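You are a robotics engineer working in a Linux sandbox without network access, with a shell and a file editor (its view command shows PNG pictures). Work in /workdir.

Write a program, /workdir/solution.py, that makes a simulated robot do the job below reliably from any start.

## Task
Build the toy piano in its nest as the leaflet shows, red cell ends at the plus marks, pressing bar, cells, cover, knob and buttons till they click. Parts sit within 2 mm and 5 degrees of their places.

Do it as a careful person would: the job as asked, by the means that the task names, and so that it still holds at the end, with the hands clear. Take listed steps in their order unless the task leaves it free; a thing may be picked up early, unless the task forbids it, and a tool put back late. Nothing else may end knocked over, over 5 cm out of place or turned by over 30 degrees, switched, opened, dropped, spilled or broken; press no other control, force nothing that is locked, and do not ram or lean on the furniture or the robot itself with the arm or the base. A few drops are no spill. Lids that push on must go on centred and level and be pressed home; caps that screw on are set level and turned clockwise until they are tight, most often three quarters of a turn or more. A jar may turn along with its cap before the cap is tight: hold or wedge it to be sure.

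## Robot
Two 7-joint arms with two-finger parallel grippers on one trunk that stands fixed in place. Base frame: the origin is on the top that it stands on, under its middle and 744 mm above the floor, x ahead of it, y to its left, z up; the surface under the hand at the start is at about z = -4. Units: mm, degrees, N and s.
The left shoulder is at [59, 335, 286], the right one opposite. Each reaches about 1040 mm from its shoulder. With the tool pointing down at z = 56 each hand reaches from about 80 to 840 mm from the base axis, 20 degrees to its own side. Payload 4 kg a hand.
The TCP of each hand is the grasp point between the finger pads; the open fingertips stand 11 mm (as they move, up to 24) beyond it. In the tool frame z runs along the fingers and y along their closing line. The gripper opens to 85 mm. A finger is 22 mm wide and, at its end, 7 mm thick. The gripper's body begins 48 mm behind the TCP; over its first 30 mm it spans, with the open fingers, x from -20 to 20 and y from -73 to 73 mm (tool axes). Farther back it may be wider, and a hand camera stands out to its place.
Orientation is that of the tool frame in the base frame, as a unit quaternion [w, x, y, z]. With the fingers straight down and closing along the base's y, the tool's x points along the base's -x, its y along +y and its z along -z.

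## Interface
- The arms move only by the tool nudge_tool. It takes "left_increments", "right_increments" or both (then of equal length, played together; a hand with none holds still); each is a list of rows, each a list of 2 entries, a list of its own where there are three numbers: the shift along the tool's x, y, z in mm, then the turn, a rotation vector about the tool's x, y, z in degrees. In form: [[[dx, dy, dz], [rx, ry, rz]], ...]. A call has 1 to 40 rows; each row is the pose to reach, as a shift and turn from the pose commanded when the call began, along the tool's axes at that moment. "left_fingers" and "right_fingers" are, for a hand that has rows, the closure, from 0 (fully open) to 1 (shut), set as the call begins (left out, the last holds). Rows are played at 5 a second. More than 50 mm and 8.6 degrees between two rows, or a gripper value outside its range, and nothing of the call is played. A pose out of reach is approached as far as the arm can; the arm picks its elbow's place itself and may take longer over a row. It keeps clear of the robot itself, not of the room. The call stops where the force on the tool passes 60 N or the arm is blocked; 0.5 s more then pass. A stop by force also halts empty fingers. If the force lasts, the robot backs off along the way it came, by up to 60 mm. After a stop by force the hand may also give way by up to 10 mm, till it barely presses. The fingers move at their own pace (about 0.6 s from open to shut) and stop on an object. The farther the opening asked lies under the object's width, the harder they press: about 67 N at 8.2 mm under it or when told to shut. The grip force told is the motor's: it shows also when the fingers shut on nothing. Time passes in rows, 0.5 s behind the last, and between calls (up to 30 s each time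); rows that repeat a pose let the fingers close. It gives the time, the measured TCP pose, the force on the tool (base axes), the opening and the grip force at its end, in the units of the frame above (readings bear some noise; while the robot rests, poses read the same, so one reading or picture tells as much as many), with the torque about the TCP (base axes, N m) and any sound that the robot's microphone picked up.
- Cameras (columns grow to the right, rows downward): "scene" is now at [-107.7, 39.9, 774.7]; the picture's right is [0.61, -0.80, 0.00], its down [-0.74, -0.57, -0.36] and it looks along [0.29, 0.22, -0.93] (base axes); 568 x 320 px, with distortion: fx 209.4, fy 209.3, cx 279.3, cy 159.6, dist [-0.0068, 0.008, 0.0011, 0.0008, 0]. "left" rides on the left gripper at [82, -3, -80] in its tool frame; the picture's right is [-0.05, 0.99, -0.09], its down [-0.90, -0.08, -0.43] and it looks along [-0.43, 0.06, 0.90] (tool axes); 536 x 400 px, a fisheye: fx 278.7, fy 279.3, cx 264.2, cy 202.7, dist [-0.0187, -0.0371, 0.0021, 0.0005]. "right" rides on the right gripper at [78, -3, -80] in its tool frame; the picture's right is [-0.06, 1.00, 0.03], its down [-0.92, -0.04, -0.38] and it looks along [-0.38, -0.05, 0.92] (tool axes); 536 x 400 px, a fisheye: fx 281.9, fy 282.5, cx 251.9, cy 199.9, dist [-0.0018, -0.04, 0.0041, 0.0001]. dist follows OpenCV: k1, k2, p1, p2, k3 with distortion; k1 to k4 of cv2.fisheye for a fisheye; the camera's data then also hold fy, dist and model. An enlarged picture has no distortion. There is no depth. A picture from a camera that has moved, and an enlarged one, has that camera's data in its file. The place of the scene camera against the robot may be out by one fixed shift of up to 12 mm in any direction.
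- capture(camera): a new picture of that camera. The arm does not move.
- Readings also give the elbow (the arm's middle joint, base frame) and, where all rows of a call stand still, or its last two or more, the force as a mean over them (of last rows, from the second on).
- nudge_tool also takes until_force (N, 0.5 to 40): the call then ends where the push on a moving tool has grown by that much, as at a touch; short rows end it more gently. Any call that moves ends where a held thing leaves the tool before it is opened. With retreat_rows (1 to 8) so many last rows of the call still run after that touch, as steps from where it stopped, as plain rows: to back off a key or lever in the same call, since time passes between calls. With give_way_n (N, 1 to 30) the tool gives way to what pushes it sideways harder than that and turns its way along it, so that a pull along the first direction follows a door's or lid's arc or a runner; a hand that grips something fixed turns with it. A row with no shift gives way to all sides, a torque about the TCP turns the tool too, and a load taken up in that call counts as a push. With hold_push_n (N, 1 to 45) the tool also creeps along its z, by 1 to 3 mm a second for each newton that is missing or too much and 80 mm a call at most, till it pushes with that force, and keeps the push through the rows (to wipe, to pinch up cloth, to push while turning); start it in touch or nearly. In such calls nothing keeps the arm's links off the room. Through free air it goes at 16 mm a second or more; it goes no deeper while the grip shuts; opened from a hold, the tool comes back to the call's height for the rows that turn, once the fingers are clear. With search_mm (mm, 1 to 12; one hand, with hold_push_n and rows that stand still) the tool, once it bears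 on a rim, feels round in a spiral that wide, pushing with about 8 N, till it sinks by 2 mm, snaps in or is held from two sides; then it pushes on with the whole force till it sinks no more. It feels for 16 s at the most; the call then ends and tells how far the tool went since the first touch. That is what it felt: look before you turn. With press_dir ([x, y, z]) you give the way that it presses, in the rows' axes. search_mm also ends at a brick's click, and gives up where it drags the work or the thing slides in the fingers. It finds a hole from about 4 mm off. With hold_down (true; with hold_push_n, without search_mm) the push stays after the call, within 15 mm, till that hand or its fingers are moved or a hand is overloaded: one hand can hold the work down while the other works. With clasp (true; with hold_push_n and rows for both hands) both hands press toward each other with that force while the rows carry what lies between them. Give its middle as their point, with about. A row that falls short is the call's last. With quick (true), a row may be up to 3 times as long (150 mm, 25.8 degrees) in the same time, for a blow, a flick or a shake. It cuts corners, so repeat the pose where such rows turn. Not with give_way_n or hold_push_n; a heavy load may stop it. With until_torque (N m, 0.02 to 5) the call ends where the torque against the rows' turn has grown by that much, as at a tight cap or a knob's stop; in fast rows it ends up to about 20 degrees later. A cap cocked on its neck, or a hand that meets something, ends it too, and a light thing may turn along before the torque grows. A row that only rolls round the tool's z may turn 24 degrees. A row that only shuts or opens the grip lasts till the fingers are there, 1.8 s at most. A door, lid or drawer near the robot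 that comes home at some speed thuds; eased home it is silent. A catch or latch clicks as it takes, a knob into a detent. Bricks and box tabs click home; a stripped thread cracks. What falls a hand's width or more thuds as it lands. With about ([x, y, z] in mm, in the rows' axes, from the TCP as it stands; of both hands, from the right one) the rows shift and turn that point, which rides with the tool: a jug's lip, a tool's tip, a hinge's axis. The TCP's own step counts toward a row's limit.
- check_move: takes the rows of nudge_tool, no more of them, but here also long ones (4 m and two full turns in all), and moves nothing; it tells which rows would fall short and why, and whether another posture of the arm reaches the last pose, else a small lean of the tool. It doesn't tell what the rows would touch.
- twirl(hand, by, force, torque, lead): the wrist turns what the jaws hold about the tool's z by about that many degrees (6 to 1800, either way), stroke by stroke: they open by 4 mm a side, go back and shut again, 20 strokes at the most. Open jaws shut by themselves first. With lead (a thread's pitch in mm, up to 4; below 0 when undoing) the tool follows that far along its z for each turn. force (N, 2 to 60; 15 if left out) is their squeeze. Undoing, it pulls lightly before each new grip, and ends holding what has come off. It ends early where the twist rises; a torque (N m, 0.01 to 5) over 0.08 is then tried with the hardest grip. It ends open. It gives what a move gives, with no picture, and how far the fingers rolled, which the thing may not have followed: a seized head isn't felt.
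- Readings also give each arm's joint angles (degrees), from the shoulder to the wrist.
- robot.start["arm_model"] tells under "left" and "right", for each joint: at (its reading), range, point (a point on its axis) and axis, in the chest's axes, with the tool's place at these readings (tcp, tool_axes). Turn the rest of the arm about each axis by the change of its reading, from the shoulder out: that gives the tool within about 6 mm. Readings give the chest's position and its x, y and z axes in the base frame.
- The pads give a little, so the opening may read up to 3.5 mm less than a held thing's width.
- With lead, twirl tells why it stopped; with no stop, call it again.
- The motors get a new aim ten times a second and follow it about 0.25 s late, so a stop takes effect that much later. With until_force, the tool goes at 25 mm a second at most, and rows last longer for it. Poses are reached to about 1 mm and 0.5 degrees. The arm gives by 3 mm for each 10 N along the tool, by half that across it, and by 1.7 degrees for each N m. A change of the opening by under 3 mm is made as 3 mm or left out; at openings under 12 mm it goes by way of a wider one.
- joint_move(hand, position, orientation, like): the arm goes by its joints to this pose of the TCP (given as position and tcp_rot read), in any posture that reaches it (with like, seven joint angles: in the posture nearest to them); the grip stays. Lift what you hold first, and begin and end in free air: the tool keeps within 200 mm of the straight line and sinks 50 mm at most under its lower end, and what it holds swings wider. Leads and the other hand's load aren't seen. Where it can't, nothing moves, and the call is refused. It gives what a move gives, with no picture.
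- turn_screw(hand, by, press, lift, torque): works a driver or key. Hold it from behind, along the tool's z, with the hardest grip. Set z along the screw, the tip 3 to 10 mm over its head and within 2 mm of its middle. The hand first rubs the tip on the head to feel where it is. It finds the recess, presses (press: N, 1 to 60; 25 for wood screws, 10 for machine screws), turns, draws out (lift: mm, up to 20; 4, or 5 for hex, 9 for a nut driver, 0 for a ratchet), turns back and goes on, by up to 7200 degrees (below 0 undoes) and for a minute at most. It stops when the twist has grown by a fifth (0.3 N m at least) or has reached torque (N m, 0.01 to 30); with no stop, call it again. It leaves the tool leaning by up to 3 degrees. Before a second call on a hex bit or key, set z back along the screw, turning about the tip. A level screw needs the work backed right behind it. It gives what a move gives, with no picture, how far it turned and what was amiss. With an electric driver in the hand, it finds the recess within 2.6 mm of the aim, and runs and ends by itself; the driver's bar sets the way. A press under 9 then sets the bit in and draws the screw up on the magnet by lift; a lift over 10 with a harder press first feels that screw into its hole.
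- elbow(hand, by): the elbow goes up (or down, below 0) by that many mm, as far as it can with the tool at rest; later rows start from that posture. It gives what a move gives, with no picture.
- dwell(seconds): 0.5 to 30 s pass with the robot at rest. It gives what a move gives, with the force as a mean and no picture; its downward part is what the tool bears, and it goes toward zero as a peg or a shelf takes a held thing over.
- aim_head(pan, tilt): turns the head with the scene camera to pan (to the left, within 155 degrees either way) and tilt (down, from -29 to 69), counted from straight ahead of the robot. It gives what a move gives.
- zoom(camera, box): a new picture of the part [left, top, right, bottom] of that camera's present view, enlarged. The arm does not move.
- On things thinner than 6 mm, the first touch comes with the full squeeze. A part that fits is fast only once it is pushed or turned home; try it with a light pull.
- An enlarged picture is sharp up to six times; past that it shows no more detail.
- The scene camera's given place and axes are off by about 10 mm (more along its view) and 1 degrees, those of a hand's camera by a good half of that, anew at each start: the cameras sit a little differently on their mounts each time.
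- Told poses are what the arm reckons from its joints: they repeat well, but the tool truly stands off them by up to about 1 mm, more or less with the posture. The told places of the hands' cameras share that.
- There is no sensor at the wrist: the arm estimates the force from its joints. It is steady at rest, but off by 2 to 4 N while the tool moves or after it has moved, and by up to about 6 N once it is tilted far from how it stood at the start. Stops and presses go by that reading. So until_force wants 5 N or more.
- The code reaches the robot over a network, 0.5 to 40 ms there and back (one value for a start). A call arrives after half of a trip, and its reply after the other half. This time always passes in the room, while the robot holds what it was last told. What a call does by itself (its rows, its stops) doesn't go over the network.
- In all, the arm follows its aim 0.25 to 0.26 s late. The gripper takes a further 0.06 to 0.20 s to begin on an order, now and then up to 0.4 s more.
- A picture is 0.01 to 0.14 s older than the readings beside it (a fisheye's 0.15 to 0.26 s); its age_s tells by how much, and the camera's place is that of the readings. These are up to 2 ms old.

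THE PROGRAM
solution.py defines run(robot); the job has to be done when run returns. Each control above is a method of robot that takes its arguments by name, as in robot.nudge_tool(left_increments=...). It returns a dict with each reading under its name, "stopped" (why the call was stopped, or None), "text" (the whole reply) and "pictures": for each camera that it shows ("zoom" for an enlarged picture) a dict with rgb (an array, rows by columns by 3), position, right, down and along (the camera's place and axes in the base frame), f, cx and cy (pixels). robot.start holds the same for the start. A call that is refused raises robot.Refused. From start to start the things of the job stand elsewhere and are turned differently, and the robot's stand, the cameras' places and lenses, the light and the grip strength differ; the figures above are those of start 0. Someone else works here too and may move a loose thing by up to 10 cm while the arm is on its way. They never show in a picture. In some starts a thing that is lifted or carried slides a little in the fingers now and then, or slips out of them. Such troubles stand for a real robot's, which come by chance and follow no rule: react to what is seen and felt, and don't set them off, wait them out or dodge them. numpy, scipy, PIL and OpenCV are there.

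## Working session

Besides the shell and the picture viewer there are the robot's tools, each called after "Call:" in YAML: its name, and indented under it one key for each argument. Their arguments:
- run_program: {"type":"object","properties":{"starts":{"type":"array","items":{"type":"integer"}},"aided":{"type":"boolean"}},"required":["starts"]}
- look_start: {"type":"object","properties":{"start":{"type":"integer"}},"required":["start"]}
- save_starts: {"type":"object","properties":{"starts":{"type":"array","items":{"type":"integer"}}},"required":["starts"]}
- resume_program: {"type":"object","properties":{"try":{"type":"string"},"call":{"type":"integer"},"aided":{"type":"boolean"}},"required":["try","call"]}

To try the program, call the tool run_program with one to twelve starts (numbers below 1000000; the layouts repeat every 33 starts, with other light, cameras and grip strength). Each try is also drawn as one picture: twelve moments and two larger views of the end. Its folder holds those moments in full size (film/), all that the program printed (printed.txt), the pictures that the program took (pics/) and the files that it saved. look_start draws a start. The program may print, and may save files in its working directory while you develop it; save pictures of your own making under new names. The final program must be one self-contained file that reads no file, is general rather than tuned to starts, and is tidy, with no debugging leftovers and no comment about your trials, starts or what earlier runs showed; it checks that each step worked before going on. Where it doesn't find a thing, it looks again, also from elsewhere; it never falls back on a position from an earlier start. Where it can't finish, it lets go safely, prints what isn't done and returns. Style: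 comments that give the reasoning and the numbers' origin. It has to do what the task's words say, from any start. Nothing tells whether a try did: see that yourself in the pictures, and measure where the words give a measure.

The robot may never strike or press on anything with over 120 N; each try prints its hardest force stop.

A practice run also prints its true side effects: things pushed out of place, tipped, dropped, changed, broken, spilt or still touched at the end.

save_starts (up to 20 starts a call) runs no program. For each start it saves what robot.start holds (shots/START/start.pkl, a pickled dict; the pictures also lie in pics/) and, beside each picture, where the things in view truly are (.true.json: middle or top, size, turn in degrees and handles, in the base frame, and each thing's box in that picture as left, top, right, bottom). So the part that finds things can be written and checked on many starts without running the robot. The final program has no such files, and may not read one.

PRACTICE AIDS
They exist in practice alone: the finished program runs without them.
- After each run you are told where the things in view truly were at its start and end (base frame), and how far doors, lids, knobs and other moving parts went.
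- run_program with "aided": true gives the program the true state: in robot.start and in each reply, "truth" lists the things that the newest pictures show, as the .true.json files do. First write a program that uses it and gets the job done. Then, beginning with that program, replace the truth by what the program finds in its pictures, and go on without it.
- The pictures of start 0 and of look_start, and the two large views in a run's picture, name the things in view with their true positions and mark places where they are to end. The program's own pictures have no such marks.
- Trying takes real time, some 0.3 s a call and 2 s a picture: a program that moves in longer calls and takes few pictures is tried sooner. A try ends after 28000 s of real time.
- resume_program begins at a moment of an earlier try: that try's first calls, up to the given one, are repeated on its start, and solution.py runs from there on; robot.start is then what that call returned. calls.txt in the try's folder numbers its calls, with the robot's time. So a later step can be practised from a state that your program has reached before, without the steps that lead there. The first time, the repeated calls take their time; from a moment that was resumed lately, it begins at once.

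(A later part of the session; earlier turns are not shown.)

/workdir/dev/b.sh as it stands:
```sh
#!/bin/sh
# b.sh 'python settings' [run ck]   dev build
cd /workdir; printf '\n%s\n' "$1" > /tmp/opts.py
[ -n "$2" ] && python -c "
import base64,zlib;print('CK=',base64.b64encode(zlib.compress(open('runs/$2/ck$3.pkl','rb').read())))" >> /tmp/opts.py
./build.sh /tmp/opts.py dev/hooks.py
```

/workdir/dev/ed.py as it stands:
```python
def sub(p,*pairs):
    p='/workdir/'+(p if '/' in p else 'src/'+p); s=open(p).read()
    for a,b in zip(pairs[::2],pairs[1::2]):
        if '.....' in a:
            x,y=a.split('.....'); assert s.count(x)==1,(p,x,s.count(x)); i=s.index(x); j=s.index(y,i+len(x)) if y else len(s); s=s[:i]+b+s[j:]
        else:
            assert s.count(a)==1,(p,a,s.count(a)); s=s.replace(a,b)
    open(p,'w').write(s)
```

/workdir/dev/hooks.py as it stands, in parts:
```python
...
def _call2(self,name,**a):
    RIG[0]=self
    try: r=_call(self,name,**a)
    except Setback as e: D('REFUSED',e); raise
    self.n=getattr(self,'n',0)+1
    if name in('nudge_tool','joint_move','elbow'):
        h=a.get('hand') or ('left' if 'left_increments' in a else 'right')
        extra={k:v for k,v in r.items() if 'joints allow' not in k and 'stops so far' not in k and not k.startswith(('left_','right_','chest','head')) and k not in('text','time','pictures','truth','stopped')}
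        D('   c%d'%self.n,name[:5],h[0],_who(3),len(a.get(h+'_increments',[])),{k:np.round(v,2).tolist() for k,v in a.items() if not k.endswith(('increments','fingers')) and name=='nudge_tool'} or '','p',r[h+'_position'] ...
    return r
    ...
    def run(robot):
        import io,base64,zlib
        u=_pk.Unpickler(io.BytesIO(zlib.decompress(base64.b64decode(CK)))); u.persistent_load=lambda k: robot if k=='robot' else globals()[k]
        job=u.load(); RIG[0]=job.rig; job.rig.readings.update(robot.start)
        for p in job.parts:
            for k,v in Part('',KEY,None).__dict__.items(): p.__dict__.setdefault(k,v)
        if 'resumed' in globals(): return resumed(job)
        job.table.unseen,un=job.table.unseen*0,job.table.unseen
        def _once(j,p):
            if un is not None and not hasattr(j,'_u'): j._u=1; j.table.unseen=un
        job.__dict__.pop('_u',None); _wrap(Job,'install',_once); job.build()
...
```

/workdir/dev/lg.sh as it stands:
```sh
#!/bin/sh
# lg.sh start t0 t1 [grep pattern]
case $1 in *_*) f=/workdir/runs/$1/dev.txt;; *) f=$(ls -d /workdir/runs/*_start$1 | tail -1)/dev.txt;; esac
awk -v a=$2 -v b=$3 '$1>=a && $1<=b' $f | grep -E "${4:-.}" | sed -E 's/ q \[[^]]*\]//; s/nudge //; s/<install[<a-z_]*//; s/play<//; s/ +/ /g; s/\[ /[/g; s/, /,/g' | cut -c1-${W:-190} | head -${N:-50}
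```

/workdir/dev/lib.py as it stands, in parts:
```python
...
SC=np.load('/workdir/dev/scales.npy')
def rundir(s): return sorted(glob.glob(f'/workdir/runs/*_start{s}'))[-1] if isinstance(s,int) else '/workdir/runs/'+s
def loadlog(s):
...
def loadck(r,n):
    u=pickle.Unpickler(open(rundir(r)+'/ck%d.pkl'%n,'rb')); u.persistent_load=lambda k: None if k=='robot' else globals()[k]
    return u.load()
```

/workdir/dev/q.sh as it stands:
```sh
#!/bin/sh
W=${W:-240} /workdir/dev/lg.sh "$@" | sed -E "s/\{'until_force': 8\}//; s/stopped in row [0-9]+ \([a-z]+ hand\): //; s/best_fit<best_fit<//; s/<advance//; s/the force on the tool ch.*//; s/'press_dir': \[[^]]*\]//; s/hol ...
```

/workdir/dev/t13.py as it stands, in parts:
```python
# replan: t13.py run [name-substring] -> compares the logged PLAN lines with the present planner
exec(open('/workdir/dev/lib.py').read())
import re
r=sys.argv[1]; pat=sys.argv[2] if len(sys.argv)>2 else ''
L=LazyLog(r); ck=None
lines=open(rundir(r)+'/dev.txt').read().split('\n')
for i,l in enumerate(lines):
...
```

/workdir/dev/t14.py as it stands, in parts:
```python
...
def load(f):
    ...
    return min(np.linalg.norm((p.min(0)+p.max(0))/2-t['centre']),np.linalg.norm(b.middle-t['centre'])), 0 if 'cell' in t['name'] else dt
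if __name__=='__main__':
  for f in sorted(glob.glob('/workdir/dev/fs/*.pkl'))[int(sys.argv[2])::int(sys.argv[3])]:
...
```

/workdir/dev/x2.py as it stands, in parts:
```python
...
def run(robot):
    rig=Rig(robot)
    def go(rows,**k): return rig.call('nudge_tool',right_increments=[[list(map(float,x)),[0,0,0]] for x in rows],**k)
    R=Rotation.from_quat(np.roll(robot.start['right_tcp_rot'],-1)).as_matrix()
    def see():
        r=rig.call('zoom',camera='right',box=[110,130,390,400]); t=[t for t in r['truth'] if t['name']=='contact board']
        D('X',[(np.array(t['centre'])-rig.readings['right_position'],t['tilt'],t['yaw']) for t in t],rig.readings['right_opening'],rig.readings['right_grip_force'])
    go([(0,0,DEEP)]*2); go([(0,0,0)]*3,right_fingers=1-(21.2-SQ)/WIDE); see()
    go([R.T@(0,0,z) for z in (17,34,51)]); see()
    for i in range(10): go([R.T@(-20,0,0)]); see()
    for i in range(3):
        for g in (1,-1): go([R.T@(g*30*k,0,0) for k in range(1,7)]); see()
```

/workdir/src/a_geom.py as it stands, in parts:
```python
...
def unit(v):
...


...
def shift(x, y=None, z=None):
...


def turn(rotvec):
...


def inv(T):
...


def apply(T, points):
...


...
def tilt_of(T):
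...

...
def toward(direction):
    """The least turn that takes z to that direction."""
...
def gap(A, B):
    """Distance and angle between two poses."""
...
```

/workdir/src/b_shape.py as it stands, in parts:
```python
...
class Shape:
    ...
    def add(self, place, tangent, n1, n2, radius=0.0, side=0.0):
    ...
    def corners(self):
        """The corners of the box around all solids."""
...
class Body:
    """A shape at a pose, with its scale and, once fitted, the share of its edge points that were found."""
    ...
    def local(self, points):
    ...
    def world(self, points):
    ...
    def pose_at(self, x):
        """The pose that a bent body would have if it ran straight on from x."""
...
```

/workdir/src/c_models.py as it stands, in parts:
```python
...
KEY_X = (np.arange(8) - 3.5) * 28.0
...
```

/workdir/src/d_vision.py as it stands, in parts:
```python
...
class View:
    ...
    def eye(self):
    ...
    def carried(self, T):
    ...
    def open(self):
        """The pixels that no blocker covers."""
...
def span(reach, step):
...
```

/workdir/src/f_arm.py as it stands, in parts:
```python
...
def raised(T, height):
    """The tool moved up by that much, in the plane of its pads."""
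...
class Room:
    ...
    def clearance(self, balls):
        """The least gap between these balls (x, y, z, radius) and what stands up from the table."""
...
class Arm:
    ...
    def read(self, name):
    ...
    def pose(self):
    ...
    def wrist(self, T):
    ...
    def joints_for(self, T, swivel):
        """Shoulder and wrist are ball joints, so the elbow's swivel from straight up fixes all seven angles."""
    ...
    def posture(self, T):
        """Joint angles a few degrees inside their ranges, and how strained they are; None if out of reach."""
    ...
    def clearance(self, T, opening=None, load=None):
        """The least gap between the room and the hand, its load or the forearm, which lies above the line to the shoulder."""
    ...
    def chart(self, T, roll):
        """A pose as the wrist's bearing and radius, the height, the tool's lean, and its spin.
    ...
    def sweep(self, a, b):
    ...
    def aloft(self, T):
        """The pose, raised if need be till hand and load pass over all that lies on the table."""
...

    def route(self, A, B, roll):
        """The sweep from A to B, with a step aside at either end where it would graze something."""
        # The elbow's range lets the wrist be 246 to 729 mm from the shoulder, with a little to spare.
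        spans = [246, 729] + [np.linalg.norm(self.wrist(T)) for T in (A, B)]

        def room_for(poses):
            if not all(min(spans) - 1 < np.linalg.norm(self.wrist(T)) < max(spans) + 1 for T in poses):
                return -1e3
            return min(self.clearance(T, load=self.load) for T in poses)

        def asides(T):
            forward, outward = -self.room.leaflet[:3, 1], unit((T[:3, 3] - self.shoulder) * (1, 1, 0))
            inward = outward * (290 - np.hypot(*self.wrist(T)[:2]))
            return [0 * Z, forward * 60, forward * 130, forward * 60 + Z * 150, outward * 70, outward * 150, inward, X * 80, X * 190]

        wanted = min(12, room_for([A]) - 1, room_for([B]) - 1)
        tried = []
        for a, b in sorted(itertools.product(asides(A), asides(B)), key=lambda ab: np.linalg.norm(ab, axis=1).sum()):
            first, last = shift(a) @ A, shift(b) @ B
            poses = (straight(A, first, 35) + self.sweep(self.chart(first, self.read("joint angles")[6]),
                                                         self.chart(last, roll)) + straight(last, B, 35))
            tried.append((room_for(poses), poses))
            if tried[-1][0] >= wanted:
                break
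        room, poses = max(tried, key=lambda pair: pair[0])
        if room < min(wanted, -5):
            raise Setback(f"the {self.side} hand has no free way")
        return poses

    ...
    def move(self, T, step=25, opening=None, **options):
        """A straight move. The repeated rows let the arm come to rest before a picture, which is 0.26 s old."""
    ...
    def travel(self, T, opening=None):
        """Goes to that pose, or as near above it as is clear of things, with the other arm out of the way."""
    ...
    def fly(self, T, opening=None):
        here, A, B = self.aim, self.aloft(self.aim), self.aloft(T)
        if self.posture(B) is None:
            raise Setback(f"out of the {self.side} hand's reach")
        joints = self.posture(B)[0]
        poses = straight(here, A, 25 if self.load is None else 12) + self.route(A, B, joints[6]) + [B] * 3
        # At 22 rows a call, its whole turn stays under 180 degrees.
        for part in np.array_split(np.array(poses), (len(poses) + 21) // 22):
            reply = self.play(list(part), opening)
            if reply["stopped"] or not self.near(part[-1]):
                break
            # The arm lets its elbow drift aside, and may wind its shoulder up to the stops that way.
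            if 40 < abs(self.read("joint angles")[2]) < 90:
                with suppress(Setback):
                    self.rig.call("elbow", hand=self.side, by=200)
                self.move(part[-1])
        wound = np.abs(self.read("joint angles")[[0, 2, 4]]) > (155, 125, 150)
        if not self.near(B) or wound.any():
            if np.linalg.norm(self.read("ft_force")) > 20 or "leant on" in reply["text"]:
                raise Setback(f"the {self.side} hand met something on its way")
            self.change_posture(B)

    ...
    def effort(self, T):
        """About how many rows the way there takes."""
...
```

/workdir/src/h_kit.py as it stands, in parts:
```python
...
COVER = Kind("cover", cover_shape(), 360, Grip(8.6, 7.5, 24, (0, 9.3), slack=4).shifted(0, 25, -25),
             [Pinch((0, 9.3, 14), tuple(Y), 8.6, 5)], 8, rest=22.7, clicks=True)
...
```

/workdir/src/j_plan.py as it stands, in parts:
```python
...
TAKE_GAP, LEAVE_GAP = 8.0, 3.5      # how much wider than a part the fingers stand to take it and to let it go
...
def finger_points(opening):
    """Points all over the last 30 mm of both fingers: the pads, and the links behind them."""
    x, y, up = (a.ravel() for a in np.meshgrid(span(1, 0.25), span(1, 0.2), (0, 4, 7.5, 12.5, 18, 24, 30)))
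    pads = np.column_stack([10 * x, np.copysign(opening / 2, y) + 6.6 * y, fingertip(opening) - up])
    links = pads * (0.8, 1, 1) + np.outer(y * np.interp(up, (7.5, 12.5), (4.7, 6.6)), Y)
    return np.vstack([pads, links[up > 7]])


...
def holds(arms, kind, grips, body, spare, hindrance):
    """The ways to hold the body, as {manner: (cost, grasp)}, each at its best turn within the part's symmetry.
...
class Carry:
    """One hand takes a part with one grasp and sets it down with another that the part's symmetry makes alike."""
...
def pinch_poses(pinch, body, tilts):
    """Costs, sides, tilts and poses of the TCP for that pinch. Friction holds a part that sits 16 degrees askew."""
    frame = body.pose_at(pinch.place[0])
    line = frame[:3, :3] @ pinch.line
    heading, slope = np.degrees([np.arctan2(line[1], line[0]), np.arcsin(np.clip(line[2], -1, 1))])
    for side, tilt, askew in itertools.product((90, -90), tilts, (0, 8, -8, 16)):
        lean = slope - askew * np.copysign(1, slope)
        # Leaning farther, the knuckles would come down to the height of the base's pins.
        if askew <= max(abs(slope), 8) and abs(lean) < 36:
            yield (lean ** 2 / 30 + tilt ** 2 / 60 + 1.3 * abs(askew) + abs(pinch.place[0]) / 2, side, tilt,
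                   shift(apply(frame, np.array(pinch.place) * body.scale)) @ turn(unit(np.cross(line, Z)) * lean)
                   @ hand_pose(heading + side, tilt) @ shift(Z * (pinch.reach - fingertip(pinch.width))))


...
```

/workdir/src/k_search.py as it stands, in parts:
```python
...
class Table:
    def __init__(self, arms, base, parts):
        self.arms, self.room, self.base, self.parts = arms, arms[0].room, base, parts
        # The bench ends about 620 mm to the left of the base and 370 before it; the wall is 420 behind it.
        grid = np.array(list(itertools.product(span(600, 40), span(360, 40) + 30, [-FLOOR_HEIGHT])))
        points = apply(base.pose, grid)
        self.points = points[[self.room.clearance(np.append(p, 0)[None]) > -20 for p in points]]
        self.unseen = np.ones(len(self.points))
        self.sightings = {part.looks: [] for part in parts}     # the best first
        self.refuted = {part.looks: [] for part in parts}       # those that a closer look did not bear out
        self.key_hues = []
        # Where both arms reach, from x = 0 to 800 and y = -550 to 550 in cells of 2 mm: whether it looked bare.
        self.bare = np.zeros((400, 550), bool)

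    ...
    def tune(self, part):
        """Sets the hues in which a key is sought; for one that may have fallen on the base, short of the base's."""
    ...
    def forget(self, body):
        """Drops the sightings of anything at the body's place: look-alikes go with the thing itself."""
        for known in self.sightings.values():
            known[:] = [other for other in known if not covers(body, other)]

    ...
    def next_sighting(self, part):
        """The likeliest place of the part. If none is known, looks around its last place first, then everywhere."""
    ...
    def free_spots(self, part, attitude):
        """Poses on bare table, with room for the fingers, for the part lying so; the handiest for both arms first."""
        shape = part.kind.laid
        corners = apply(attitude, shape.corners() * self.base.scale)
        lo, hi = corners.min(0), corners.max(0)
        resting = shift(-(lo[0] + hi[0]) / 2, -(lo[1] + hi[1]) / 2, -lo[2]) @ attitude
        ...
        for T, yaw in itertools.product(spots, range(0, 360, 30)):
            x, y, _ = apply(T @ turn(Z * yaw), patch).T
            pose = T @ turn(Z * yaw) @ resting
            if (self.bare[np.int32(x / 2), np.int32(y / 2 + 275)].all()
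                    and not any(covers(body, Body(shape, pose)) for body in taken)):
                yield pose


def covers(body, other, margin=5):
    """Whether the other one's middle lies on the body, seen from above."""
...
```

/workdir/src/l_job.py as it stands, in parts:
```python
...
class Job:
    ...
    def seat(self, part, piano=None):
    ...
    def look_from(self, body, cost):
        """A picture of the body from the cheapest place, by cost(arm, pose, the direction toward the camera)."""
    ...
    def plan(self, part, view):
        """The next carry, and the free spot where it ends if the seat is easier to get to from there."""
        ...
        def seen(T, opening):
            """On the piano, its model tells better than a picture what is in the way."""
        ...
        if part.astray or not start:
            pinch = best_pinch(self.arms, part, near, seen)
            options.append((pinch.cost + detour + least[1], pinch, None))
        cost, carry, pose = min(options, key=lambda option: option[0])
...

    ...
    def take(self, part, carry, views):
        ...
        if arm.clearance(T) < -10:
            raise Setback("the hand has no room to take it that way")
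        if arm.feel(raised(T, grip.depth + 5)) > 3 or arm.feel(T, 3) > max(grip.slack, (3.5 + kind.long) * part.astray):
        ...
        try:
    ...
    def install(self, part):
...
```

```bash
cd /workdir && cat > /tmp/e.py <<'EOF'
exec(open('/workdir/dev/ed.py').read())
sub('f_arm.py','520 - x','630 - x')
sub('j_plan.py','np.meshgrid(span(1, 0.25), span(1, 0.2),','np.meshgrid(np.linspace(-1, 1, 14), span(1, 0.2),',
'''def best_pinch(arms, part, obstacles, seen):.....        width = pinch.width''','''def between_fins(pinches, body, piano):
    """The pinches of a long part that lies on the base, slid so that every other one is between two fins."""
    slide = round((body.local(piano.world((KEY_X[4], -45, 0)))[0] + 7) % 14 - 7)
    return [replace(pinch, place=(pinch.place[0] + slide, *pinch.place[1:])) for pinch in pinches]


def best_pinch(arms, part, pinches, obstacles, seen):
    """How to pick up a part that lies anyhow. seen(T, opening) gives the cost of what a picture shows in the way."""
    carries = [Carry(np.inf, None, None, None)]
    for pinch in pinches:
''')
sub('l_job.py','''            pinch = best_pinch(self.arms, part, near, seen)
''','''            pinches = between_fins(kind.pinches, body, self.piano) if kind.long and covers(self.piano, body) else kind.pinches
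            pinch = best_pinch(self.arms, part, pinches, near, seen)
''')
EOF
python3 /tmp/e.py; cat dev/t13.py; python3 dev/t13.py 037_start215 'strip astray' 2>&1 | head -3
cat > dev/mock.py <<'EOF'
# mock.py 'run glob' 'part regex' n maxshift k m : kinematic test of planning and routes
exec(open('/workdir/dev/lib.py').read())
import re
clutter=lambda *a:0
MINROOM=[99]
def _play(self,poses,opening=None,**o):
    T=poses[-1]; R=self.rig.readings; s=self.side
    MINROOM[0]=min([MINROOM[0]]+[self.clearance(U,load=self.load) for U in poses])
    p=self.posture(T); R[s+'_joint angles']=(p[0] if p else self.joints_for(T,0))*(1,1,0,1,1,1,1)
    R[s+'_position']=T[:3,3].copy(); R[s+'_tcp_rot']=np.roll(Rotation.from_matrix(T[:3,:3]).as_quat(),1); R[s+'_ft_force']=[0,0,0]
    if opening is not None: R[s+'_opening']=opening
    self.aim=T; return dict(stopped=None,text='')
Arm.play=_play; Arm.look=lambda s,p:None; Arm.holding=property(lambda s:s.load is not None)
def _click(s,most): s.rig.clicked=most>45
Arm.press_till_click=_click
def _inspect(job,part,rough):
    job.look_from(rough,lambda arm,T,d:tilt_of(toward(d))+arm.effort(T)/4); return [None]
Job.inspect=Job.examine=_inspect
def _take(job,part,carry,views):
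    arm,grip,body=carry.manner.arm,carry.manner.grip,part.body
    T,width=body.pose_at(grip.place[0])@carry.take,grip.width*body.scale
    arm.travel(raised(T,45),width+TAKE_GAP); arm.move(T); arm.grip(width); H.append('%s%s%d'%(arm.side[0],type(grip).__name__[0],carry.manner.tilt))
    arm.load,arm.droop=Body(part.kind.laid,inv(carry.leave),body.scale),part.kind.droop
Job.take=_take; Job.measure=lambda j,p,a:j.seat(p)
def _check(j,p,a,proud): p.body=j.seat(p); a.move(a.aloft(a.aim))
Job.check_seat=_check
_lg=Job.let_go
def _letgo(j,p):
    z=p.body.pose[2,3]; _lg(j,p); p.body.pose[2,3]=z
Job.let_go=_letgo
_print=print
def print(s): H.append('!'+s.split(': ')[1].replace('the ','').replace(' hand has','')[:22])
def cases(runs,pat):
    for d in sorted(glob.glob('/workdir/runs/'+runs)):
        done=set()
        for l in open(d+'/dev.txt'):
            if (m:=re.search(r'TRY ck(\d+) (.*?) *$',l)) and re.search(pat,m[2]) and 'astray' not in l and m[2] not in done:
                done.add(m[2]); yield os.path.basename(d),int(m[1]),m[2]
def trial(r,ck,name,d=None,rng=None,mx=0,tight=1e9):
    global H
    H=[]; MINROOM[0]=99; job=loadck(r,ck); part=[p for p in job.parts if p.name==name][0]
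    for p in job.parts: p.__dict__.setdefault('dropped',False)
    job.table.tune(part); job.table.survey=lambda w:False
    try: b=job.table.next_sighting(part)
    except Lost: return
    for _ in range(30):
        if rng is not None: a=rng.uniform(0,7); d=np.round(np.array([np.cos(a),np.sin(a),0])*mx*rng.uniform(0.5,1))
        body=b.carried(shift(d)); c=body.world(body.shape.corners()); c[:,2]=job.room.table
        q=job.piano.local(c); room=job.room.clearance(np.c_[c,0*c[:,0]])
        if mx==0 or 8<room<tight and not ((np.abs(q[:,0])<160)&(q[:,1]>-125)&(q[:,1]<243)).any() and q[:,0].min()>-630 and q[:,1].min()>-380: break
    else: return
    part.body,part.located=body,True; t=time.time()
    try: job.install(part); ok=True
    except Lost: ok=False
    if any(h[0]=='!' for h in H) or MINROOM[0]<-8 or rng is None:
        _print(r.replace('start',''),ck,name,d[:2].astype(int).tolist(),apply(inv(job.room.leaflet),body.middle)[:2].round(),'ok' if ok else 'LOST','room %.0f'%MINROOM[0],' '.join(k+('*%d'%n if (n:=len(list(g)))>1 else '') for k,g in itertools.groupby(H))[:110],'%.0fs'%(time.time()-t),flush=True)
    return ok
if __name__=='__main__':
    A=sys.argv; rng=np.random.default_rng(int(A[5])); res=[]
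    for c in list(cases(A[1],A[2]))[int(A[5])::int(A[6])]:
        for _ in range(int(A[3])): res.append(trial(*c,rng=rng,mx=float(A[4]),tight=float(A[7]) if len(A)>7 else 1e9))
    _print(res.count(True),'ok',res.count(False),'lost')
EOF
(timeout 500 python3 dev/mock.py '03[037]_*' 'cover' 1 0 0 2 > /tmp/a0.txt 2>&1 & timeout 500 python3 dev/mock.py '03[037]_*' 'cover' 1 0 1 2 > /tmp/a1.txt 2>&1; wait); cat /tmp/a0.txt /tmp/a1.txt | cut -c1-220
```

```text
# replan: t13.py run [name-substring] -> compares the logged PLAN lines with the present planner
exec(open('/workdir/dev/lib.py').read())
import re
r=sys.argv[1]; pat=sys.argv[2] if len(sys.argv)>2 else ''
L=LazyLog(r); ck=None
lines=open(rundir(r)+'/dev.txt').read().split('\n')
for i,l in enumerate(lines):
    if (m:=re.search(r'TRY ck(\d+) (.*?) ?(astray)?$',l)): ck,name=int(m[1]),m[2].strip()
    if (m:=re.search(r'fit#(\d+) \S*inspect\S* \[(\d+)',l)) or (m:=re.search(r'FALLEN #(\d+) .*? \[(\d+)',l)): fi,vi=int(m[1]),int(m[2])
    if ' PLAN ' in l and re.search(pat,name):
        job=loadck(r,ck); p=[p for p in job.parts if p.name==name][0]
        for k,v in Part('',KEY,None).__dict__.items(): p.__dict__.setdefault(k,v)
        if not p.located: p.bumps=[]
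        p.body=L[fi][2]; job.table.forget(p.body); t=time.time()
        try:
            c,s=job.plan(p,L.view(vi))[:2]; m=c.manner
            new='%s %s %s %s %s %s %.0f %s'%(m.arm.side,type(m.grip).__name__,np.array(m.grip.place),getattr(m.grip,'width',''),m.heading,m.tilt,c.cost,'' if s is None else 'ASIDE')
        except Setback as e: new=str(e)
        old=re.sub(r"\('ASIDE.*",'ASIDE',l.split(' tilt ')[1].split(' ',1)[1]); nxt=[x for x in lines[i+1:] if 'TRY' in x or 'SETBACK' in x][:1]
        sq=lambda s: re.sub(' +',' ',s).strip()
        if sq(old).split()[:-1]!=sq(new).split()[:-1] or 'SETBACK' in ''.join(nxt): print(r,l[:6],name,'v%d'%vi,'|',sq(old),'->',sq(new),'| '+nxt[0].split(': ')[-1][:25] if 'SETBACK' in ''.join(nxt) else '','%.1fs'%(time.time()-t))
14 ok 0 lost
037_211 556 cover [0, 0] [ 332. -454.] ok room -33 rG0 lG0 1s
14 ok 0 lost
```

```bash
cd /workdir && python3 dev/t13.py 037_start215 'strip' 2>&1 | head -3; T=$(grep "TRY.*cover" runs/037_start211/dev.txt | head -1 | awk '{print int($1)}'); W=170 N=200 dev/q.sh 037_start211 $T 1400 'close_on|SETB|PLAN|release<let|TRY' | grep -v "grip<release" | sed -E 's/ F \[.*//' | head -40
```

```text
037_start215  217.2 dome strip v30 | left Grip [0 0] 16 0 0 0 -> left Grip [0 0] 16 0 0 0 | it slipped out of the fin 0.1s
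037_start215  259.9 dome strip v34 | left Grip [0 0] 16 0 13 52 -> left Pinch [7. 0. 1.4] 16 90 0 4 | the fingers met something 0.4s
037_start215  302.6 dome strip v38 | left Pinch [28. 0. 1.4] 16 90 20 76 -> left Pinch [35. 0. 1.4] 16 90 0 18 | the fingers met something 0.5s
1014.0 TRY ck556 cover 
1025.6 PLAN cover [83.94 163.63 22.09] tilt 1 left Grip [0. 9.3] 8.6 180 30 96 
1025.6 SETBACK cover: the left hand has no free way
1025.6 TRY ck563 cover 
1032.9 PLAN cover [83.98 163.6 22.07] tilt 1 left Grip [0. 9.3] 8.6 180 30 124 
1032.9 SETBACK cover: the left hand has no free way
1032.9 TRY ck567 cover 
1040.2 PLAN cover [83.99 163.73 21.94] tilt 1 left Grip [25. 9.3] 8.6 180 30 141 
1040.2 SETBACK cover: the left hand has no free way
1040.2 TRY ck571 cover 
1047.4 PLAN cover [83.88 163.54 22.3 ] tilt 1 left Grip [0. 9.3] 8.6 180 30 160 
1047.4 SETBACK cover: the left hand has no free way
1047.4 TRY ck575 cover 
1054.6 PLAN cover [83.18 163.13 22.09] tilt 1 left Grip [0. 9.3] 8.6 180 40 170 
1054.6 SETBACK cover: the left hand has no free way
1054.6 TRY ck579 cover astray
1068.4 PLAN cover [83.88 163.46 22.24] tilt 0 right Pinch [0. 9.3 14. ] 8.6 90 0 3 
1104.2 c598 r grip<close_on<take 3 p [86.2,155.2,54.2]
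1104.2 SETBACK cover: there is no free spot to set it down
1110.3 c601 r release<let_go 4 p [86.2,155.1,79.4]
1110.3 TRY ck601 cover astray
1126.6 PLAN cover [83.99 163.47 22.08] tilt 0 right Pinch [0. 9.3 14. ] 8.6 -90 0 15 
1143.6 c615 r grip<close_on<take 3 p [86.9,155.9,54.4]
1143.6 SETBACK cover: there is no free spot to set it down
1150.0 c618 r release<let_go 4 p [86.7,155.3,79.5]
1150.0 TRY ck618 cover astray
1159.7 PLAN cover [83.6 163.89 22.24] tilt 0 right Pinch [0. 9.3 14. ] 8.6 -90 20 37 
1176.0 c630 r grip<close_on<take 3 p [93.2,157.7,53.0]
1176.0 SETBACK cover: there is no free spot to set it down
1182.0 c633 r release<let_go 4 p [92.8,157.8,78.0]
1182.0 TRY ck633 cover astray
1191.5 PLAN cover [83.75 163.73 21.94] tilt 0 left Grip [25. 9.3] 8.6 180 30 191 
1209.6 SETBACK cover: the left hand has no free way
1209.6 TRY ck643 cover astray
1237.3 PLAN cover [84.27 164.17 22.11] tilt 0 left Grip [0. 9.3] 8.6 180 30 204 
1259.0 c662 l grip<close_on<take 3 p [79.7,154.5,53.8]
1287.5 TRY ck681 purple knob 
1302.9 PLAN purple knob [482.02 44.83 12.48] tilt 10 left Grip [0 0] 24.9 0 0 0 
1316.8 c692 l grip<close_on<take 3 p [487.1,43.0,30.4]
1342.0 TRY ck708 red button 
```

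```bash
cd /workdir && cat > /tmp/t.py <<'EOF'
exec(open('/workdir/dev/mock.py').read().split("if __name__")[0]); print=_print
job=loadck('037_start211',563); a=job.arms[0]; p=[p for p in job.parts if p.name=='cover'][0]; p.failures=[]
c,_=job.plan(p,None); T=raised(p.body.pose@c.take,45); A,B=a.aloft(a.aim),a.aloft(T)
ca,cb=a.chart(A,a.read('joint angles')[6]),a.chart(B,a.posture(B)[0][6])
print(A[:3,3],ca,B[:3,3],cb,a.clearance(A),a.clearance(B),a.clearance(B,16),a.opening)
print([(round(a.clearance(T)),round(a.clearance(T,16)),round(np.linalg.norm(a.wrist(T)))) for T in a.sweep(ca,cb)])
im=np.uint8(job.table.bare*255)[::-1,::-1]; cv2.imwrite('/workdir/v/a.png',im)
EOF
python3 /tmp/t.py
```

```text
Traceback (most recent call last):
  File "/tmp/t.py", line 4, in <module>
    ca,cb=a.chart(A,a.read('joint angles')[6]),a.chart(B,a.posture(B)[0][6])
                                                         ~~~~~~~~~~~~^^^
TypeError: 'NoneType' object is not subscriptable
```

View /workdir/v/a.png

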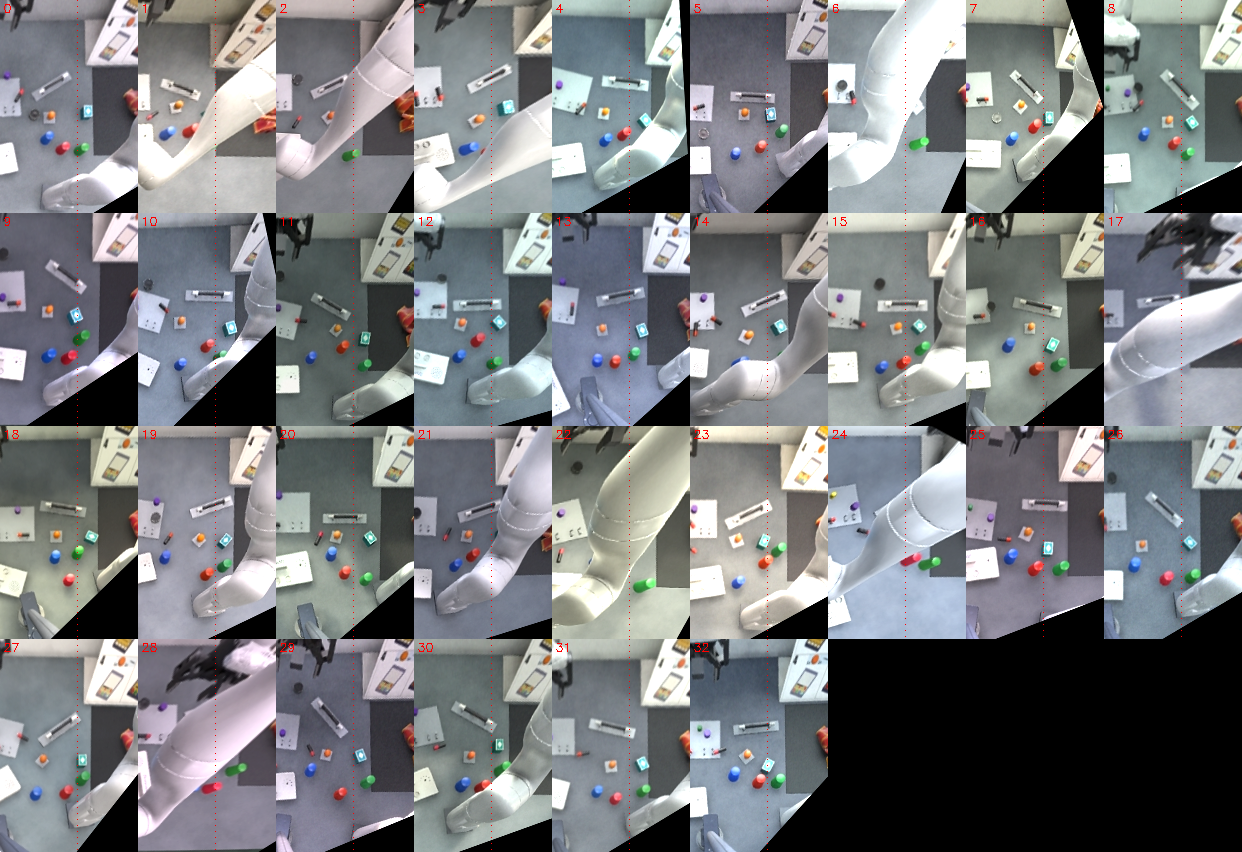

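```bash
cd /workdir && cat > /tmp/t.py <<'EOF'
exec(open('/workdir/dev/mock.py').read().split("if __name__")[0]); print=_print
for ck in (556,563):
  job=loadck('037_start211',ck); a=job.arms[0]; p=[p for p in job.parts if p.name=='cover'][0]; p.failures=[]
  print(len(list(job.table.free_spots(p,np.eye(4)))))
  if ck==556: im0=np.uint8(job.table.bare*255)[::-1,::-1]
c,s=job.plan(p,None); print(c.manner.arm.side,c.manner.tilt,c.cost,s)
for m,(cost,g) in holds(job.arms[:1],COVER,COVER.grips[:1],p.body,8,lambda T,o:0).items():
  if m.tilt!=30: continue
  T=raised(p.body.pose@g,45); A,B=a.aloft(a.aim),a.aloft(T)
  ca,cb=a.chart(A,a.read('joint angles')[6]),a.chart(B,a.posture(B)[0][6])
  print(A[:3,3],ca,B[:3,3],cb,a.clearance(A),a.clearance(B),a.clearance(B,16),a.opening)
  print([(round(a.clearance(T)),round(np.linalg.norm(a.wrist(T)))) for T in a.sweep(ca,cb)])
im=np.uint8(job.table.bare*255)[::-1,::-1]; cv2.imwrite('/workdir/v/a.png',np.hstack([im0,im]))
EOF
python3 /tmp/t.py
```

```text
8
8
right 0 6.0 [[   0.5    -0.87    0.    560.84]
 [   0.87    0.5     0.   -100.48]
 [   0.      0.      1.     20.3 ]
 [   0.      0.      0.      1.  ]]
[ 84.68 136.79 218.5 ] [ -81.87  275.1   218.5    -0.52   15.04 -178.13] [ 79.84 153.07  98.8 ] [-119.42  258.52   98.8    20.21   22.14  136.31] 43.90672564278307 -3.9118722451593158 -3.9118722451593158 85.1
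[(39, 357), (35, 354), (30, 352), (26, 349), (22, 347), (17, 344), (13, 342), (9, 339), (5, 336), (1, 334), (-2, 331), (-6, 329), (-9, 326), (-12, 323), (-15, 321), (-18, 318), (-20, 316), (-23, 313), (-24, 311), (-26, 308), (-27, 306), (-28, 303), (-29, 301), (-29, 299), (-29, 296), (-28, 294), (-27, 292), (-26, 289), (-25, 287), (-23, 285), (-21, 283), (-19, 281), (-16, 279), (-13, 277), (-10, 275), (-7, 273), (-4, 271)]
```

View /workdir/v/a.png

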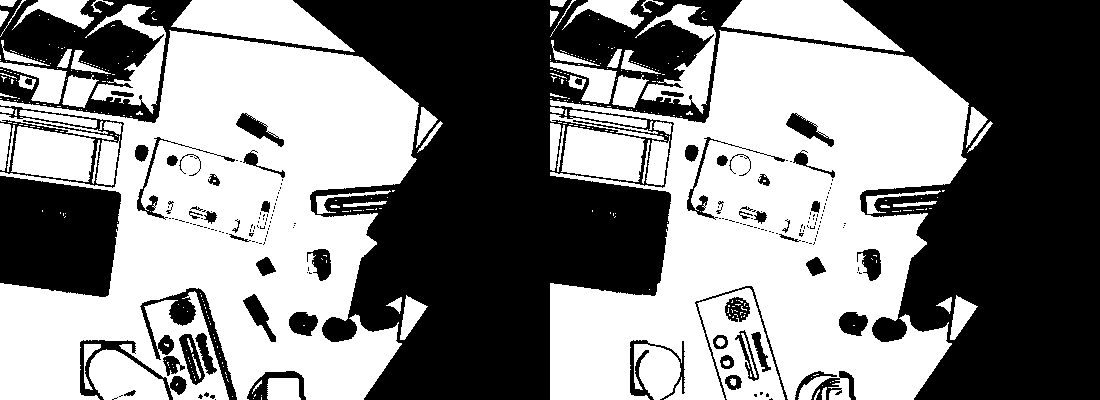

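```bash
cd /workdir && cat > /tmp/e.py <<'EOF'
exec(open('/workdir/dev/ed.py').read())
sub('f_arm.py','''        def asides(T):.....        room, poses = max(tried''','''        def asides(T, roll):
            """Ways from T into more open space, each with its length, its room and the values at its end."""
            here = self.chart(T, roll)
            forward, outward = -self.room.leaflet[:3, 1], unit((T[:3, 3] - self.shoulder) * (1, 1, 0))
            steps = (0 * Z, forward * 60, forward * 130, forward * 60 + Z * 150,
                     outward * 70, outward * 150, outward * (290 - here[1]), X * 80, X * 190)
            ends = [self.chart(shift(step) @ T, roll) for step in steps]
            for end in ends + [here + (-share * here[0], 60, 0, 0, 0, 0) for share in (0.4, 0.7)]:
                poses = [T] + self.sweep(here, end)
                yield gap(T, poses[-1])[0], room_for(poses), poses, end

        wanted = min(12, room_for([A]) - 1, room_for([B]) - 1)
        tried = [(-np.inf, [])]
        pairs = itertools.product(asides(A, self.read("joint angles")[6]), asides(B, roll))
        for (_, room_a, out, a), (_, room_b, back, b) in sorted(pairs, key=lambda pair: pair[0][0] + pair[1][0]):
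            if min(room_a, room_b) > max(room for room, _ in tried):
                between = self.sweep(a, b)
                tried.append((min(room_a, room_b, room_for(between)), out[1:] + between + back[-2::-1]))
            if tried[-1][0] >= wanted:
                break
''')
sub('k_search.py','''        """Drops the sightings of anything at the body's place: look-alikes go with the thing itself."""
''','''        """Clears the place of a body that is about to be taken: look-alikes go with the thing itself."""
        corners = body.shape.corners()
        outline = body.world(corners * 1.1 + 5 * np.sign(corners - corners.mean(0)))[:, 1::-1] / 2 + (275, 0)
        cv2.fillConvexPoly(self.bare, cv2.convexHull(np.int32(outline)), 1)
''','''np.zeros((400, 550), bool)''','''np.zeros((400, 550), np.uint8)''',
'''            x, y, _ = apply(T @ turn(Z * yaw), patch).T
            pose = T @ turn(Z * yaw) @ resting
            if (self.bare[np.int32(x / 2), np.int32(y / 2 + 275)].all()
''','''            x, y, z = apply(T @ turn(Z * yaw), patch).T
            pose = T @ turn(Z * yaw) @ resting
            if (self.bare[np.int32(x / 2), np.int32(y / 2 + 275)].all() and self.room.clearance(np.c_[x, y, z, 0 * z]) > 0
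''')
sub('dev/lib.py','''    return u.load()''','''    job=u.load(); job.table.bare=np.uint8(job.table.bare); return job''')
sub('dev/hooks.py','''job.rig.readings.update(robot.start)
''','''job.rig.readings.update(robot.start); job.table.bare=np.uint8(job.table.bare)
''')
EOF
python3 /tmp/e.py; cat > dev/mk.sh <<'EOF'
#!/bin/sh
cd /workdir
(timeout 550 python3 dev/mock.py "$1" "$2" $3 $4 0 2 $5 > /tmp/a0.txt 2>&1 & timeout 550 python3 dev/mock.py "$1" "$2" $3 $4 1 2 $5 > /tmp/a1.txt 2>&1; wait); cat /tmp/a0.txt /tmp/a1.txt | cut -c1-200 | tail -${N:-30}
EOF
chmod +x dev/mk.sh; dev/mk.sh '03[037]_*' cover 8 100
```

```text
033_210 623 cover [-58, 40] [ 305. -422.] ok room -20 rG0 0s
037_212 532 cover [-61, -68] [ 350. -384.] ok room -16 lG20 1s
112 ok 0 lost
033_200 603 cover [-62, 35] [ 297. -401.] LOST room -40 !no hand can get at it*5 rP45 !there is no free spot  rP45 !there is no free spot  rP45 !there is no free spot 45s
033_209 588 cover [-98, -2] [ 313. -501.] ok room -17 rG0 0s
037_211 556 cover [4, 71] [ 262. -460.] ok room -20 !left no free way lG50 3s
111 ok 1 lost
```

```bash
cd /workdir && sed -i 's/c=body.world(body.shape.corners()); c\[:,2\]/c=body.world(body.shape.corners()); c=((c[:,None]+c)\/2).reshape(-1,3); c[:,2]/' dev/mock.py && N=45 dev/mk.sh '03[37]_*' 'key$|speaker|knob|button|cell' 1 100 70 | sed -E 's/no hand can get at it/nohand/g' | cut -c1-150
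```

```text
99 ok 0 lost
033_206 239 yellow key [93, 18] [-292.  102.] ok room -11 lP0 lG13 1s
037_213 121 red key [-23, 53] [-177. -456.] ok room -10 rG13 rG0 1s
037_216 113 red key [96, 23] [-322.  148.] LOST room 45 !nohand*16 2s
94 ok 1 lost
```

```bash
cd /workdir && grep "PLAN blue key" runs/037_start219/dev.txt | cut -c1-140; N=45 dev/mk.sh '03[037]_*' 'key$|speaker' 3 100 45 | sed -E 's/no hand can get at it/nohand/g' | cut -c1-150
```

```text
 474.7 PLAN blue key [691.03 348.33  -0.77] tilt 1 left Pinch [  0 -75   7] 25.8 90 20 38 
 509.3 PLAN blue key [ 284.24 -199.59   -1.52] tilt 1 left Grip [  0 -22] 8.1 90 0 0 
030_100 182 yellow key [-89, 35] [-384. -378.] ok room -16 rG0 0s
030_119 270 purple key [64, -52] [-249.   92.] LOST room 25 !nohand*16 3s
033_208 278 blue key [-42, 65] [-194. -505.] ok room 23 !right no free way*2 lG30 2s
033_208 278 blue key [-45, 65] [-193. -508.] ok room 21 !right no free way*2 lG30 2s
033_209 342 purple key [85, 2] [-261.   92.] LOST room 28 !nohand*16 3s
033_209 464 speaker [89, 13] [357. 114.] ok room -18 lG13 1s
033_209 464 speaker [84, 38] [332. 110.] ok room -14 lG13 1s
Traceback (most recent call last):
  File "<string>", line 925, in call
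AttributeError: 'NoneType' object has no attribute 'joint_move'

During handling of the above exception, another exception occurred:

Traceback (most recent call last):
  File "/workdir/dev/mock.py", line 61, in <module>
    for _ in range(int(A[3])): res.append(trial(*c,rng=rng,mx=float(A[4]),tight=float(A[7]) if len(A)>7 else 1e9))
                                          ~~~~~^^^^^^^^^^^^^^^^^^^^^^^^^^^^^^^^^^^^^^^^^^^^^^^^^^^^^^^^^^^^^^^^^^
  File "/workdir/dev/mock.py", line 53, in trial
    try: job.install(part); ok=True
         ~~~~~~~~~~~^^^^^^
  File "<string>", line 2563, in install
  File "<string>", line 2513, in advance
  File "/workdir/dev/mock.py", line 17, in _inspect
    job.look_from(rough,lambda arm,T,d:tilt_of(toward(d))+arm.effort(T)/4); return [None]
    ~~~~~~~~~~~~~^^^^^^^^^^^^^^^^^^^^^^^^^^^^^^^^^^^^^^^^^^^^^^^^^^^^^^^^^
  File "<string>", line 2242, in look_from
  File "<string>", line 1208, in travel
  File "<string>", line 1230, in fly
  File "<string>", line 1242, in change_posture
  File "<string>", line 926, in call
AttributeError: 'NoneType' object has no attribute 'Refused'
030_117 114 red key [62, -14] [-274.  122.] LOST room 56 !nohand*16 2s
030_131 192 green key [50, 21] [-301.  107.] ok room -5 lG-13 !left no free way lP20 lG0 6s
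033_202 117 red key [80, -56] [-254.   98.] LOST room 46 !nohand*16 3s
033_202 236 teal key [-52, 33] [-137. -459.] ok room 6 !right no free way rG0 1s
033_202 236 teal key [-29, 54] [-162. -440.] ok room 15 !right no free way rG20 1s
033_204 312 purple key [-91, -40] [-197. -596.] LOST room 34 !nohand*16 7s
037_214 201 yellow key [86, 47] [-342.  141.] LOST room 17 !nohand*16 2s
037_214 201 yellow key [80, 6] [-303.  126.] LOST room 36 !nohand*16 2s
037_214 201 yellow key [74, 48] [-345.  129.] LOST room 25 !nohand*16 2s
037_219 107 red key [86, -39] [-310.  110.] ok room -13 lG20 lG0 2s
146 ok 6 lost
```

```bash
cd /workdir && cat > /tmp/e.py <<'EOF'
exec(open('/workdir/dev/ed.py').read())
sub('j_plan.py','''    """Costs, sides, tilts and poses of the TCP for that pinch. Friction holds a part that sits 16 degrees askew."""
''','''    """Costs, sides, tilts and poses of the TCP for that pinch. The pads square up a part that sits 24 degrees askew."""
''','''(0, 8, -8, 16)):.....                   shift(apply(frame''','''span(24, 8)):
        lean = slope - askew * np.copysign(1, slope)
        # Leaning more than the part does is a last resort, to keep off a wall.
        excess = max(0, -8 - askew, askew - np.clip(abs(slope), 8, 16))
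        # Leaning farther, the knuckles would come down to the height of the base's pins.
        if abs(lean) < 36:
            yield (lean ** 2 / 30 + tilt ** 2 / 60 + 1.3 * abs(askew) + 12 * excess + abs(pinch.place[0]) / 2, side, tilt,
''')
sub('dev/mock.py','''    MINROOM[0]=min([MINROOM[0]]+[self.clearance(U,load=self.load) for U in poses])
''','''    m=min([self.clearance(U,opening,load=self.load) for U in poses])
    if m<min(MINROOM[0],-8): H.append('<%s>'%'<'.join(sys._getframe(k).f_code.co_name for k in (1,2,3)))
    MINROOM[0]=min(MINROOM[0],m)
''','''Arm.play=_play;''','''Arm.change_posture=lambda s,T:H.append('!wound'); Arm.play=_play;''')
EOF
python3 /tmp/e.py; N=45 dev/mk.sh '03[037]_*' 'key$|speaker' 3 100 45 | sed -E 's/no hand can get at it/nohand/g' | cut -c1-170
```

```text
030_119 270 purple key [64, -52] [-249.   92.] LOST room 26 !nohand*16 4s
033_208 278 blue key [-42, 65] [-194. -505.] ok room 23 !right no free way*2 lG30 2s
033_208 278 blue key [-45, 65] [-193. -508.] ok room 21 !right no free way*2 lG30 2s
033_210 423 pink key [-44, -64] [-158. -477.] ok room 16 !wound lG30 0s
037_213 121 red key [-53, 66] [-186. -488.] ok room 25 !right no free way*2 lG40 lG0 5s
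037_220 398 speaker [42, 41] [386. 124.] ok room -12 <_play<fly<travel> rG20 1s
037_221 150 orange key [-74, 8] [  69. -486.] ok room 1 !left no free way rG13 rG0 4s
187 ok 1 lost
030_131 192 green key [50, 21] [-301.  107.] ok room -4 lG-13 !left no free way lP20 lG0 7s
033_202 236 teal key [-52, 33] [-137. -459.] ok room 13 !right no free way rG0 1s
033_202 236 teal key [-29, 54] [-162. -440.] ok room 15 !right no free way rG20 1s
033_204 312 purple key [-91, -40] [-197. -596.] ok room 2 !left no free way*2 rP0 rG0 7s
152 ok 0 lost
```

```bash
cd /workdir && cat > /tmp/e.py <<'EOF'
exec(open('/workdir/dev/ed.py').read())
sub('f_arm.py','def route(self, A, B, roll):','def route(self, A, B, roll, opening):',
'return min(self.clearance(T, load=self.load) for T in poses)','return min(self.clearance(T, opening, self.load) for T in poses)',
'self.route(A, B, joints[6])','self.route(A, B, joints[6], opening)')
EOF
python3 /tmp/e.py; T=$(grep "does not click" runs/037_start214/dev.txt | head -1 | awk '{print int($1)}'); W=175 N=200 dev/q.sh 037_start214 $((T-42)) $((T+75)) 'press|SETB|PLAN|FALLEN|check_seat<.*sc|feel<insert' | sed -E 's/ o [0-9.]+ [0-9.]+//; s/stopped in row.*//'| head -40; CK=$(grep "TRY.*strip astray" runs/037_start215/dev.txt | head -1 | sed -E 's/.*ck([0-9]+).*/\1/'); echo $CK; dev/b.sh 'UPTO=2' 037_start215 $CK
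```

```text
1381.5 c724 r move<feel<insert 6  p [208.0,392.3,84.5] F [0.8,-0.5,2.1] 
1384.8 c728 r move<feel<insert 7  p [207.9,391.8,75.3] F [0.0,0.8,4.6] STOP 
1386.5 c729 r press<press_till_click<insert 6 {'': 15,} p [208.0,392.0,75.1] F [-1.1,-5.0,15.3] 
1388.2 c730 r press<press_till_click<insert 6 {'': 25,} p [208.0,391.8,74.9] F [-1.5,-7.7,24.4] 
1390.0 c731 r press<press_till_click<insert 6 {'': 35,} p [207.8,391.8,74.6] F [-2.0,-10.6,35.1] 
1391.7 c732 r press<press_till_click<insert 6 {'': 40.4,} p [207.8,392.3,73.1] F [-1.5,-10.8,40.1] 
1393.4 c733 r press<press_till_click<insert 6 {'': 8,} p [207.9,392.7,73.8] F [-0.5,-2.0,9.7] 
1399.0 fit#830 check_seat [197] sc 0.89 n 172 d [-0.08 0.66 0.38] [-0.08 0.02 0.08] s 0.952
1399.0 fit#831 check_seat [197] sc 0.99 n 214 d [0.06 0.39 1.27] [-0.18 -0.61 0. ] s 0.952
1401.8 c739 r fly<travel<press_home 7 p [207.5,400.8,95.3] F [0.7,0.5,1.2] 
1402.9 c740 r move<feel<press_home 3  p [207.6,401.0,91.9] F [1.6,0.3,1.3] 
1405.2 c741 r move<feel<press_home 9  p [207.9,401.0,83.7] F [-0.4,-2.2,5.2] 
1407.0 c742 r press<press_till_click<press_home 6 {'': 15,} p [208.0,401.2,83.4] F [-1.5,-7.2,14.7] 
1408.7 c743 r press<press_till_click<press_home 6 {'': 25,} p [208.0,401.2,83.1] F [-0.9,-8.1,24.8] 
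1410.4 c744 r press<press_till_click<press_home 6 {'': 35,} p [207.8,401.7,82.6] F [-1.5,-8.3,34.3] 
1412.6 c745 r press<press_till_click<press_home 6 {'': 45,} p [207.7,401.6,83.9] F [0.7,0.1,4.9] STOP 
1414.3 c746 r press<press_till_click<press_home 6 {'': 45,} p [208.3,404.4,82.9] F [-3.1,-14.2,40.5] 
1416.2 c747 r move<press_till_click<press_home 7 p [208.4,405.2,82.7] F [-3.1,-13.3,42.2] 
1418.0 c748 r press<press_till_click<press_home 6 {'': 8,} p [208.1,403.0,83.7] F [-0.3,1.2,8.5] 
1419.7 c749 r move<press_home 6 p [208.3,401.9,103.6] F [2.0,3.2,1.2] 
1419.7 SETBACK yellow button: it does not click
1442.1 FALLEN #843 yellow button [200,199,198] sc 0.95 n 554 [208.61 395.13 49.84] up [-0. 0. 1.] cpu 8 []
1442.1 PLAN yellow button [208.61 395.13 49.84] tilt 0 right Grip [0 0] 17.9 0 20 34 
1483.4 c774 r move<feel<insert 6  p [207.9,391.6,83.0] F [0.9,0.4,1.5] 
1486.8 c778 r move<feel<insert 7  p [207.8,392.0,74.7] F [1.1,-0.6,5.0] 
1488.5 c779 r press<press_till_click<insert 6 {'': 15,} p [207.8,392.0,74.6] F [0.1,-6.2,15.0] 
1490.2 c780 r press<press_till_click<insert 6 {'': 25,} p [207.8,391.9,74.4] F [-0.3,-8.4,24.4] 
1491.9 c781 r press<press_till_click<insert 6 {'': 35,} p [207.8,392.0,73.9] F [-0.6,-11.2,35.1] 
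1493.6 c782 r press<press_till_click<insert 6 {'': 40.3,} p [207.8,391.9,73.7] F [-1.0,-12.5,40.5] 
98
2741 solution.py
```

```bash
cd /workdir && W=175 N=200 dev/q.sh 037_start214 1494 1575 'press|SETB|PLAN' | sed -E 's/ o [0-9.]+ [0-9.]+//; s/stopped in row.*//; s/press_till_click/ptc/'| head -24; grep " c745 " runs/037_start214/dev.txt | cut -c150-600
```

```text
1495.3 c783 r press<ptc<insert 6 {'': 8,} p [207.9,392.5,74.2] F [0.4,-4.1,8.2] 
1504.4 c789 r fly<travel<press_home 8 p [208.2,400.5,94.3] F [1.7,2.0,0.6] 
1505.5 c790 r move<feel<press_home 3  p [208.0,400.7,92.0] F [1.2,1.9,0.9] 
1507.6 c791 r move<feel<press_home 8  p [208.0,400.6,83.7] F [1.4,1.2,3.4] 
1509.3 c792 r press<ptc<press_home 6 {'': 15,} p [208.1,401.0,83.4] F [0.1,-5.1,15.2] 
1511.1 c793 r press<ptc<press_home 6 {'': 25,} p [208.2,400.9,82.9] F [0.0,-6.0,24.6] 
1512.8 c794 r press<ptc<press_home 6 {'': 35,} p [208.2,400.7,82.7] F [0.3,-5.5,34.8] 
1514.5 c795 r press<ptc<press_home 6 {'': 45,} p [208.0,400.4,81.7] F [-0.7,-13.0,44.9] {'heard': 'snap'}
1516.2 c796 r press<ptc<press_home 6 {'': 8,} p [208.2,400.6,82.2] F [0.9,-1.3,8.9] 
1517.9 c797 r move<press_home 6 p [207.9,401.0,101.3] F [2.7,1.2,0.0] 
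1522.3 PLAN green button [421.99 140.68 8.07] tilt 3 right Grip [0 0] 17.9 0 0 8 
1547.5 c816 r press<ptc<insert 6 {'': 15,} p [217.0,357.9,74.5] F [-2.4,-4.9,14.5] 
1549.2 c817 r press<ptc<insert 6 {'': 25,} p [216.9,357.9,74.3] F [-2.7,-9.4,25.4] 
1551.0 c818 r press<ptc<insert 6 {'': 35,} p [216.9,357.8,73.8] F [-3.6,-9.6,35.3] 
1552.7 c819 r press<ptc<insert 6 {'': 38.8,} p [216.7,357.4,72.4] F [-3.3,-9.5,38.7] {'heard': 'snap'}
1554.4 c820 r press<ptc<insert 6 {'': 8,} p [216.8,357.9,72.5] F [-2.0,-4.1,8.5] 
4.9] o 0.0 35.6 q [74, 66, -13, 39, 10, 65, 8] STOP stopped in row 6 (right hand): the arm was blocked; the commanded pose is now the measured one {'stopped in row 6 (right hand)': 'the arm was blocked; the commanded pose is now the measured one'}
```

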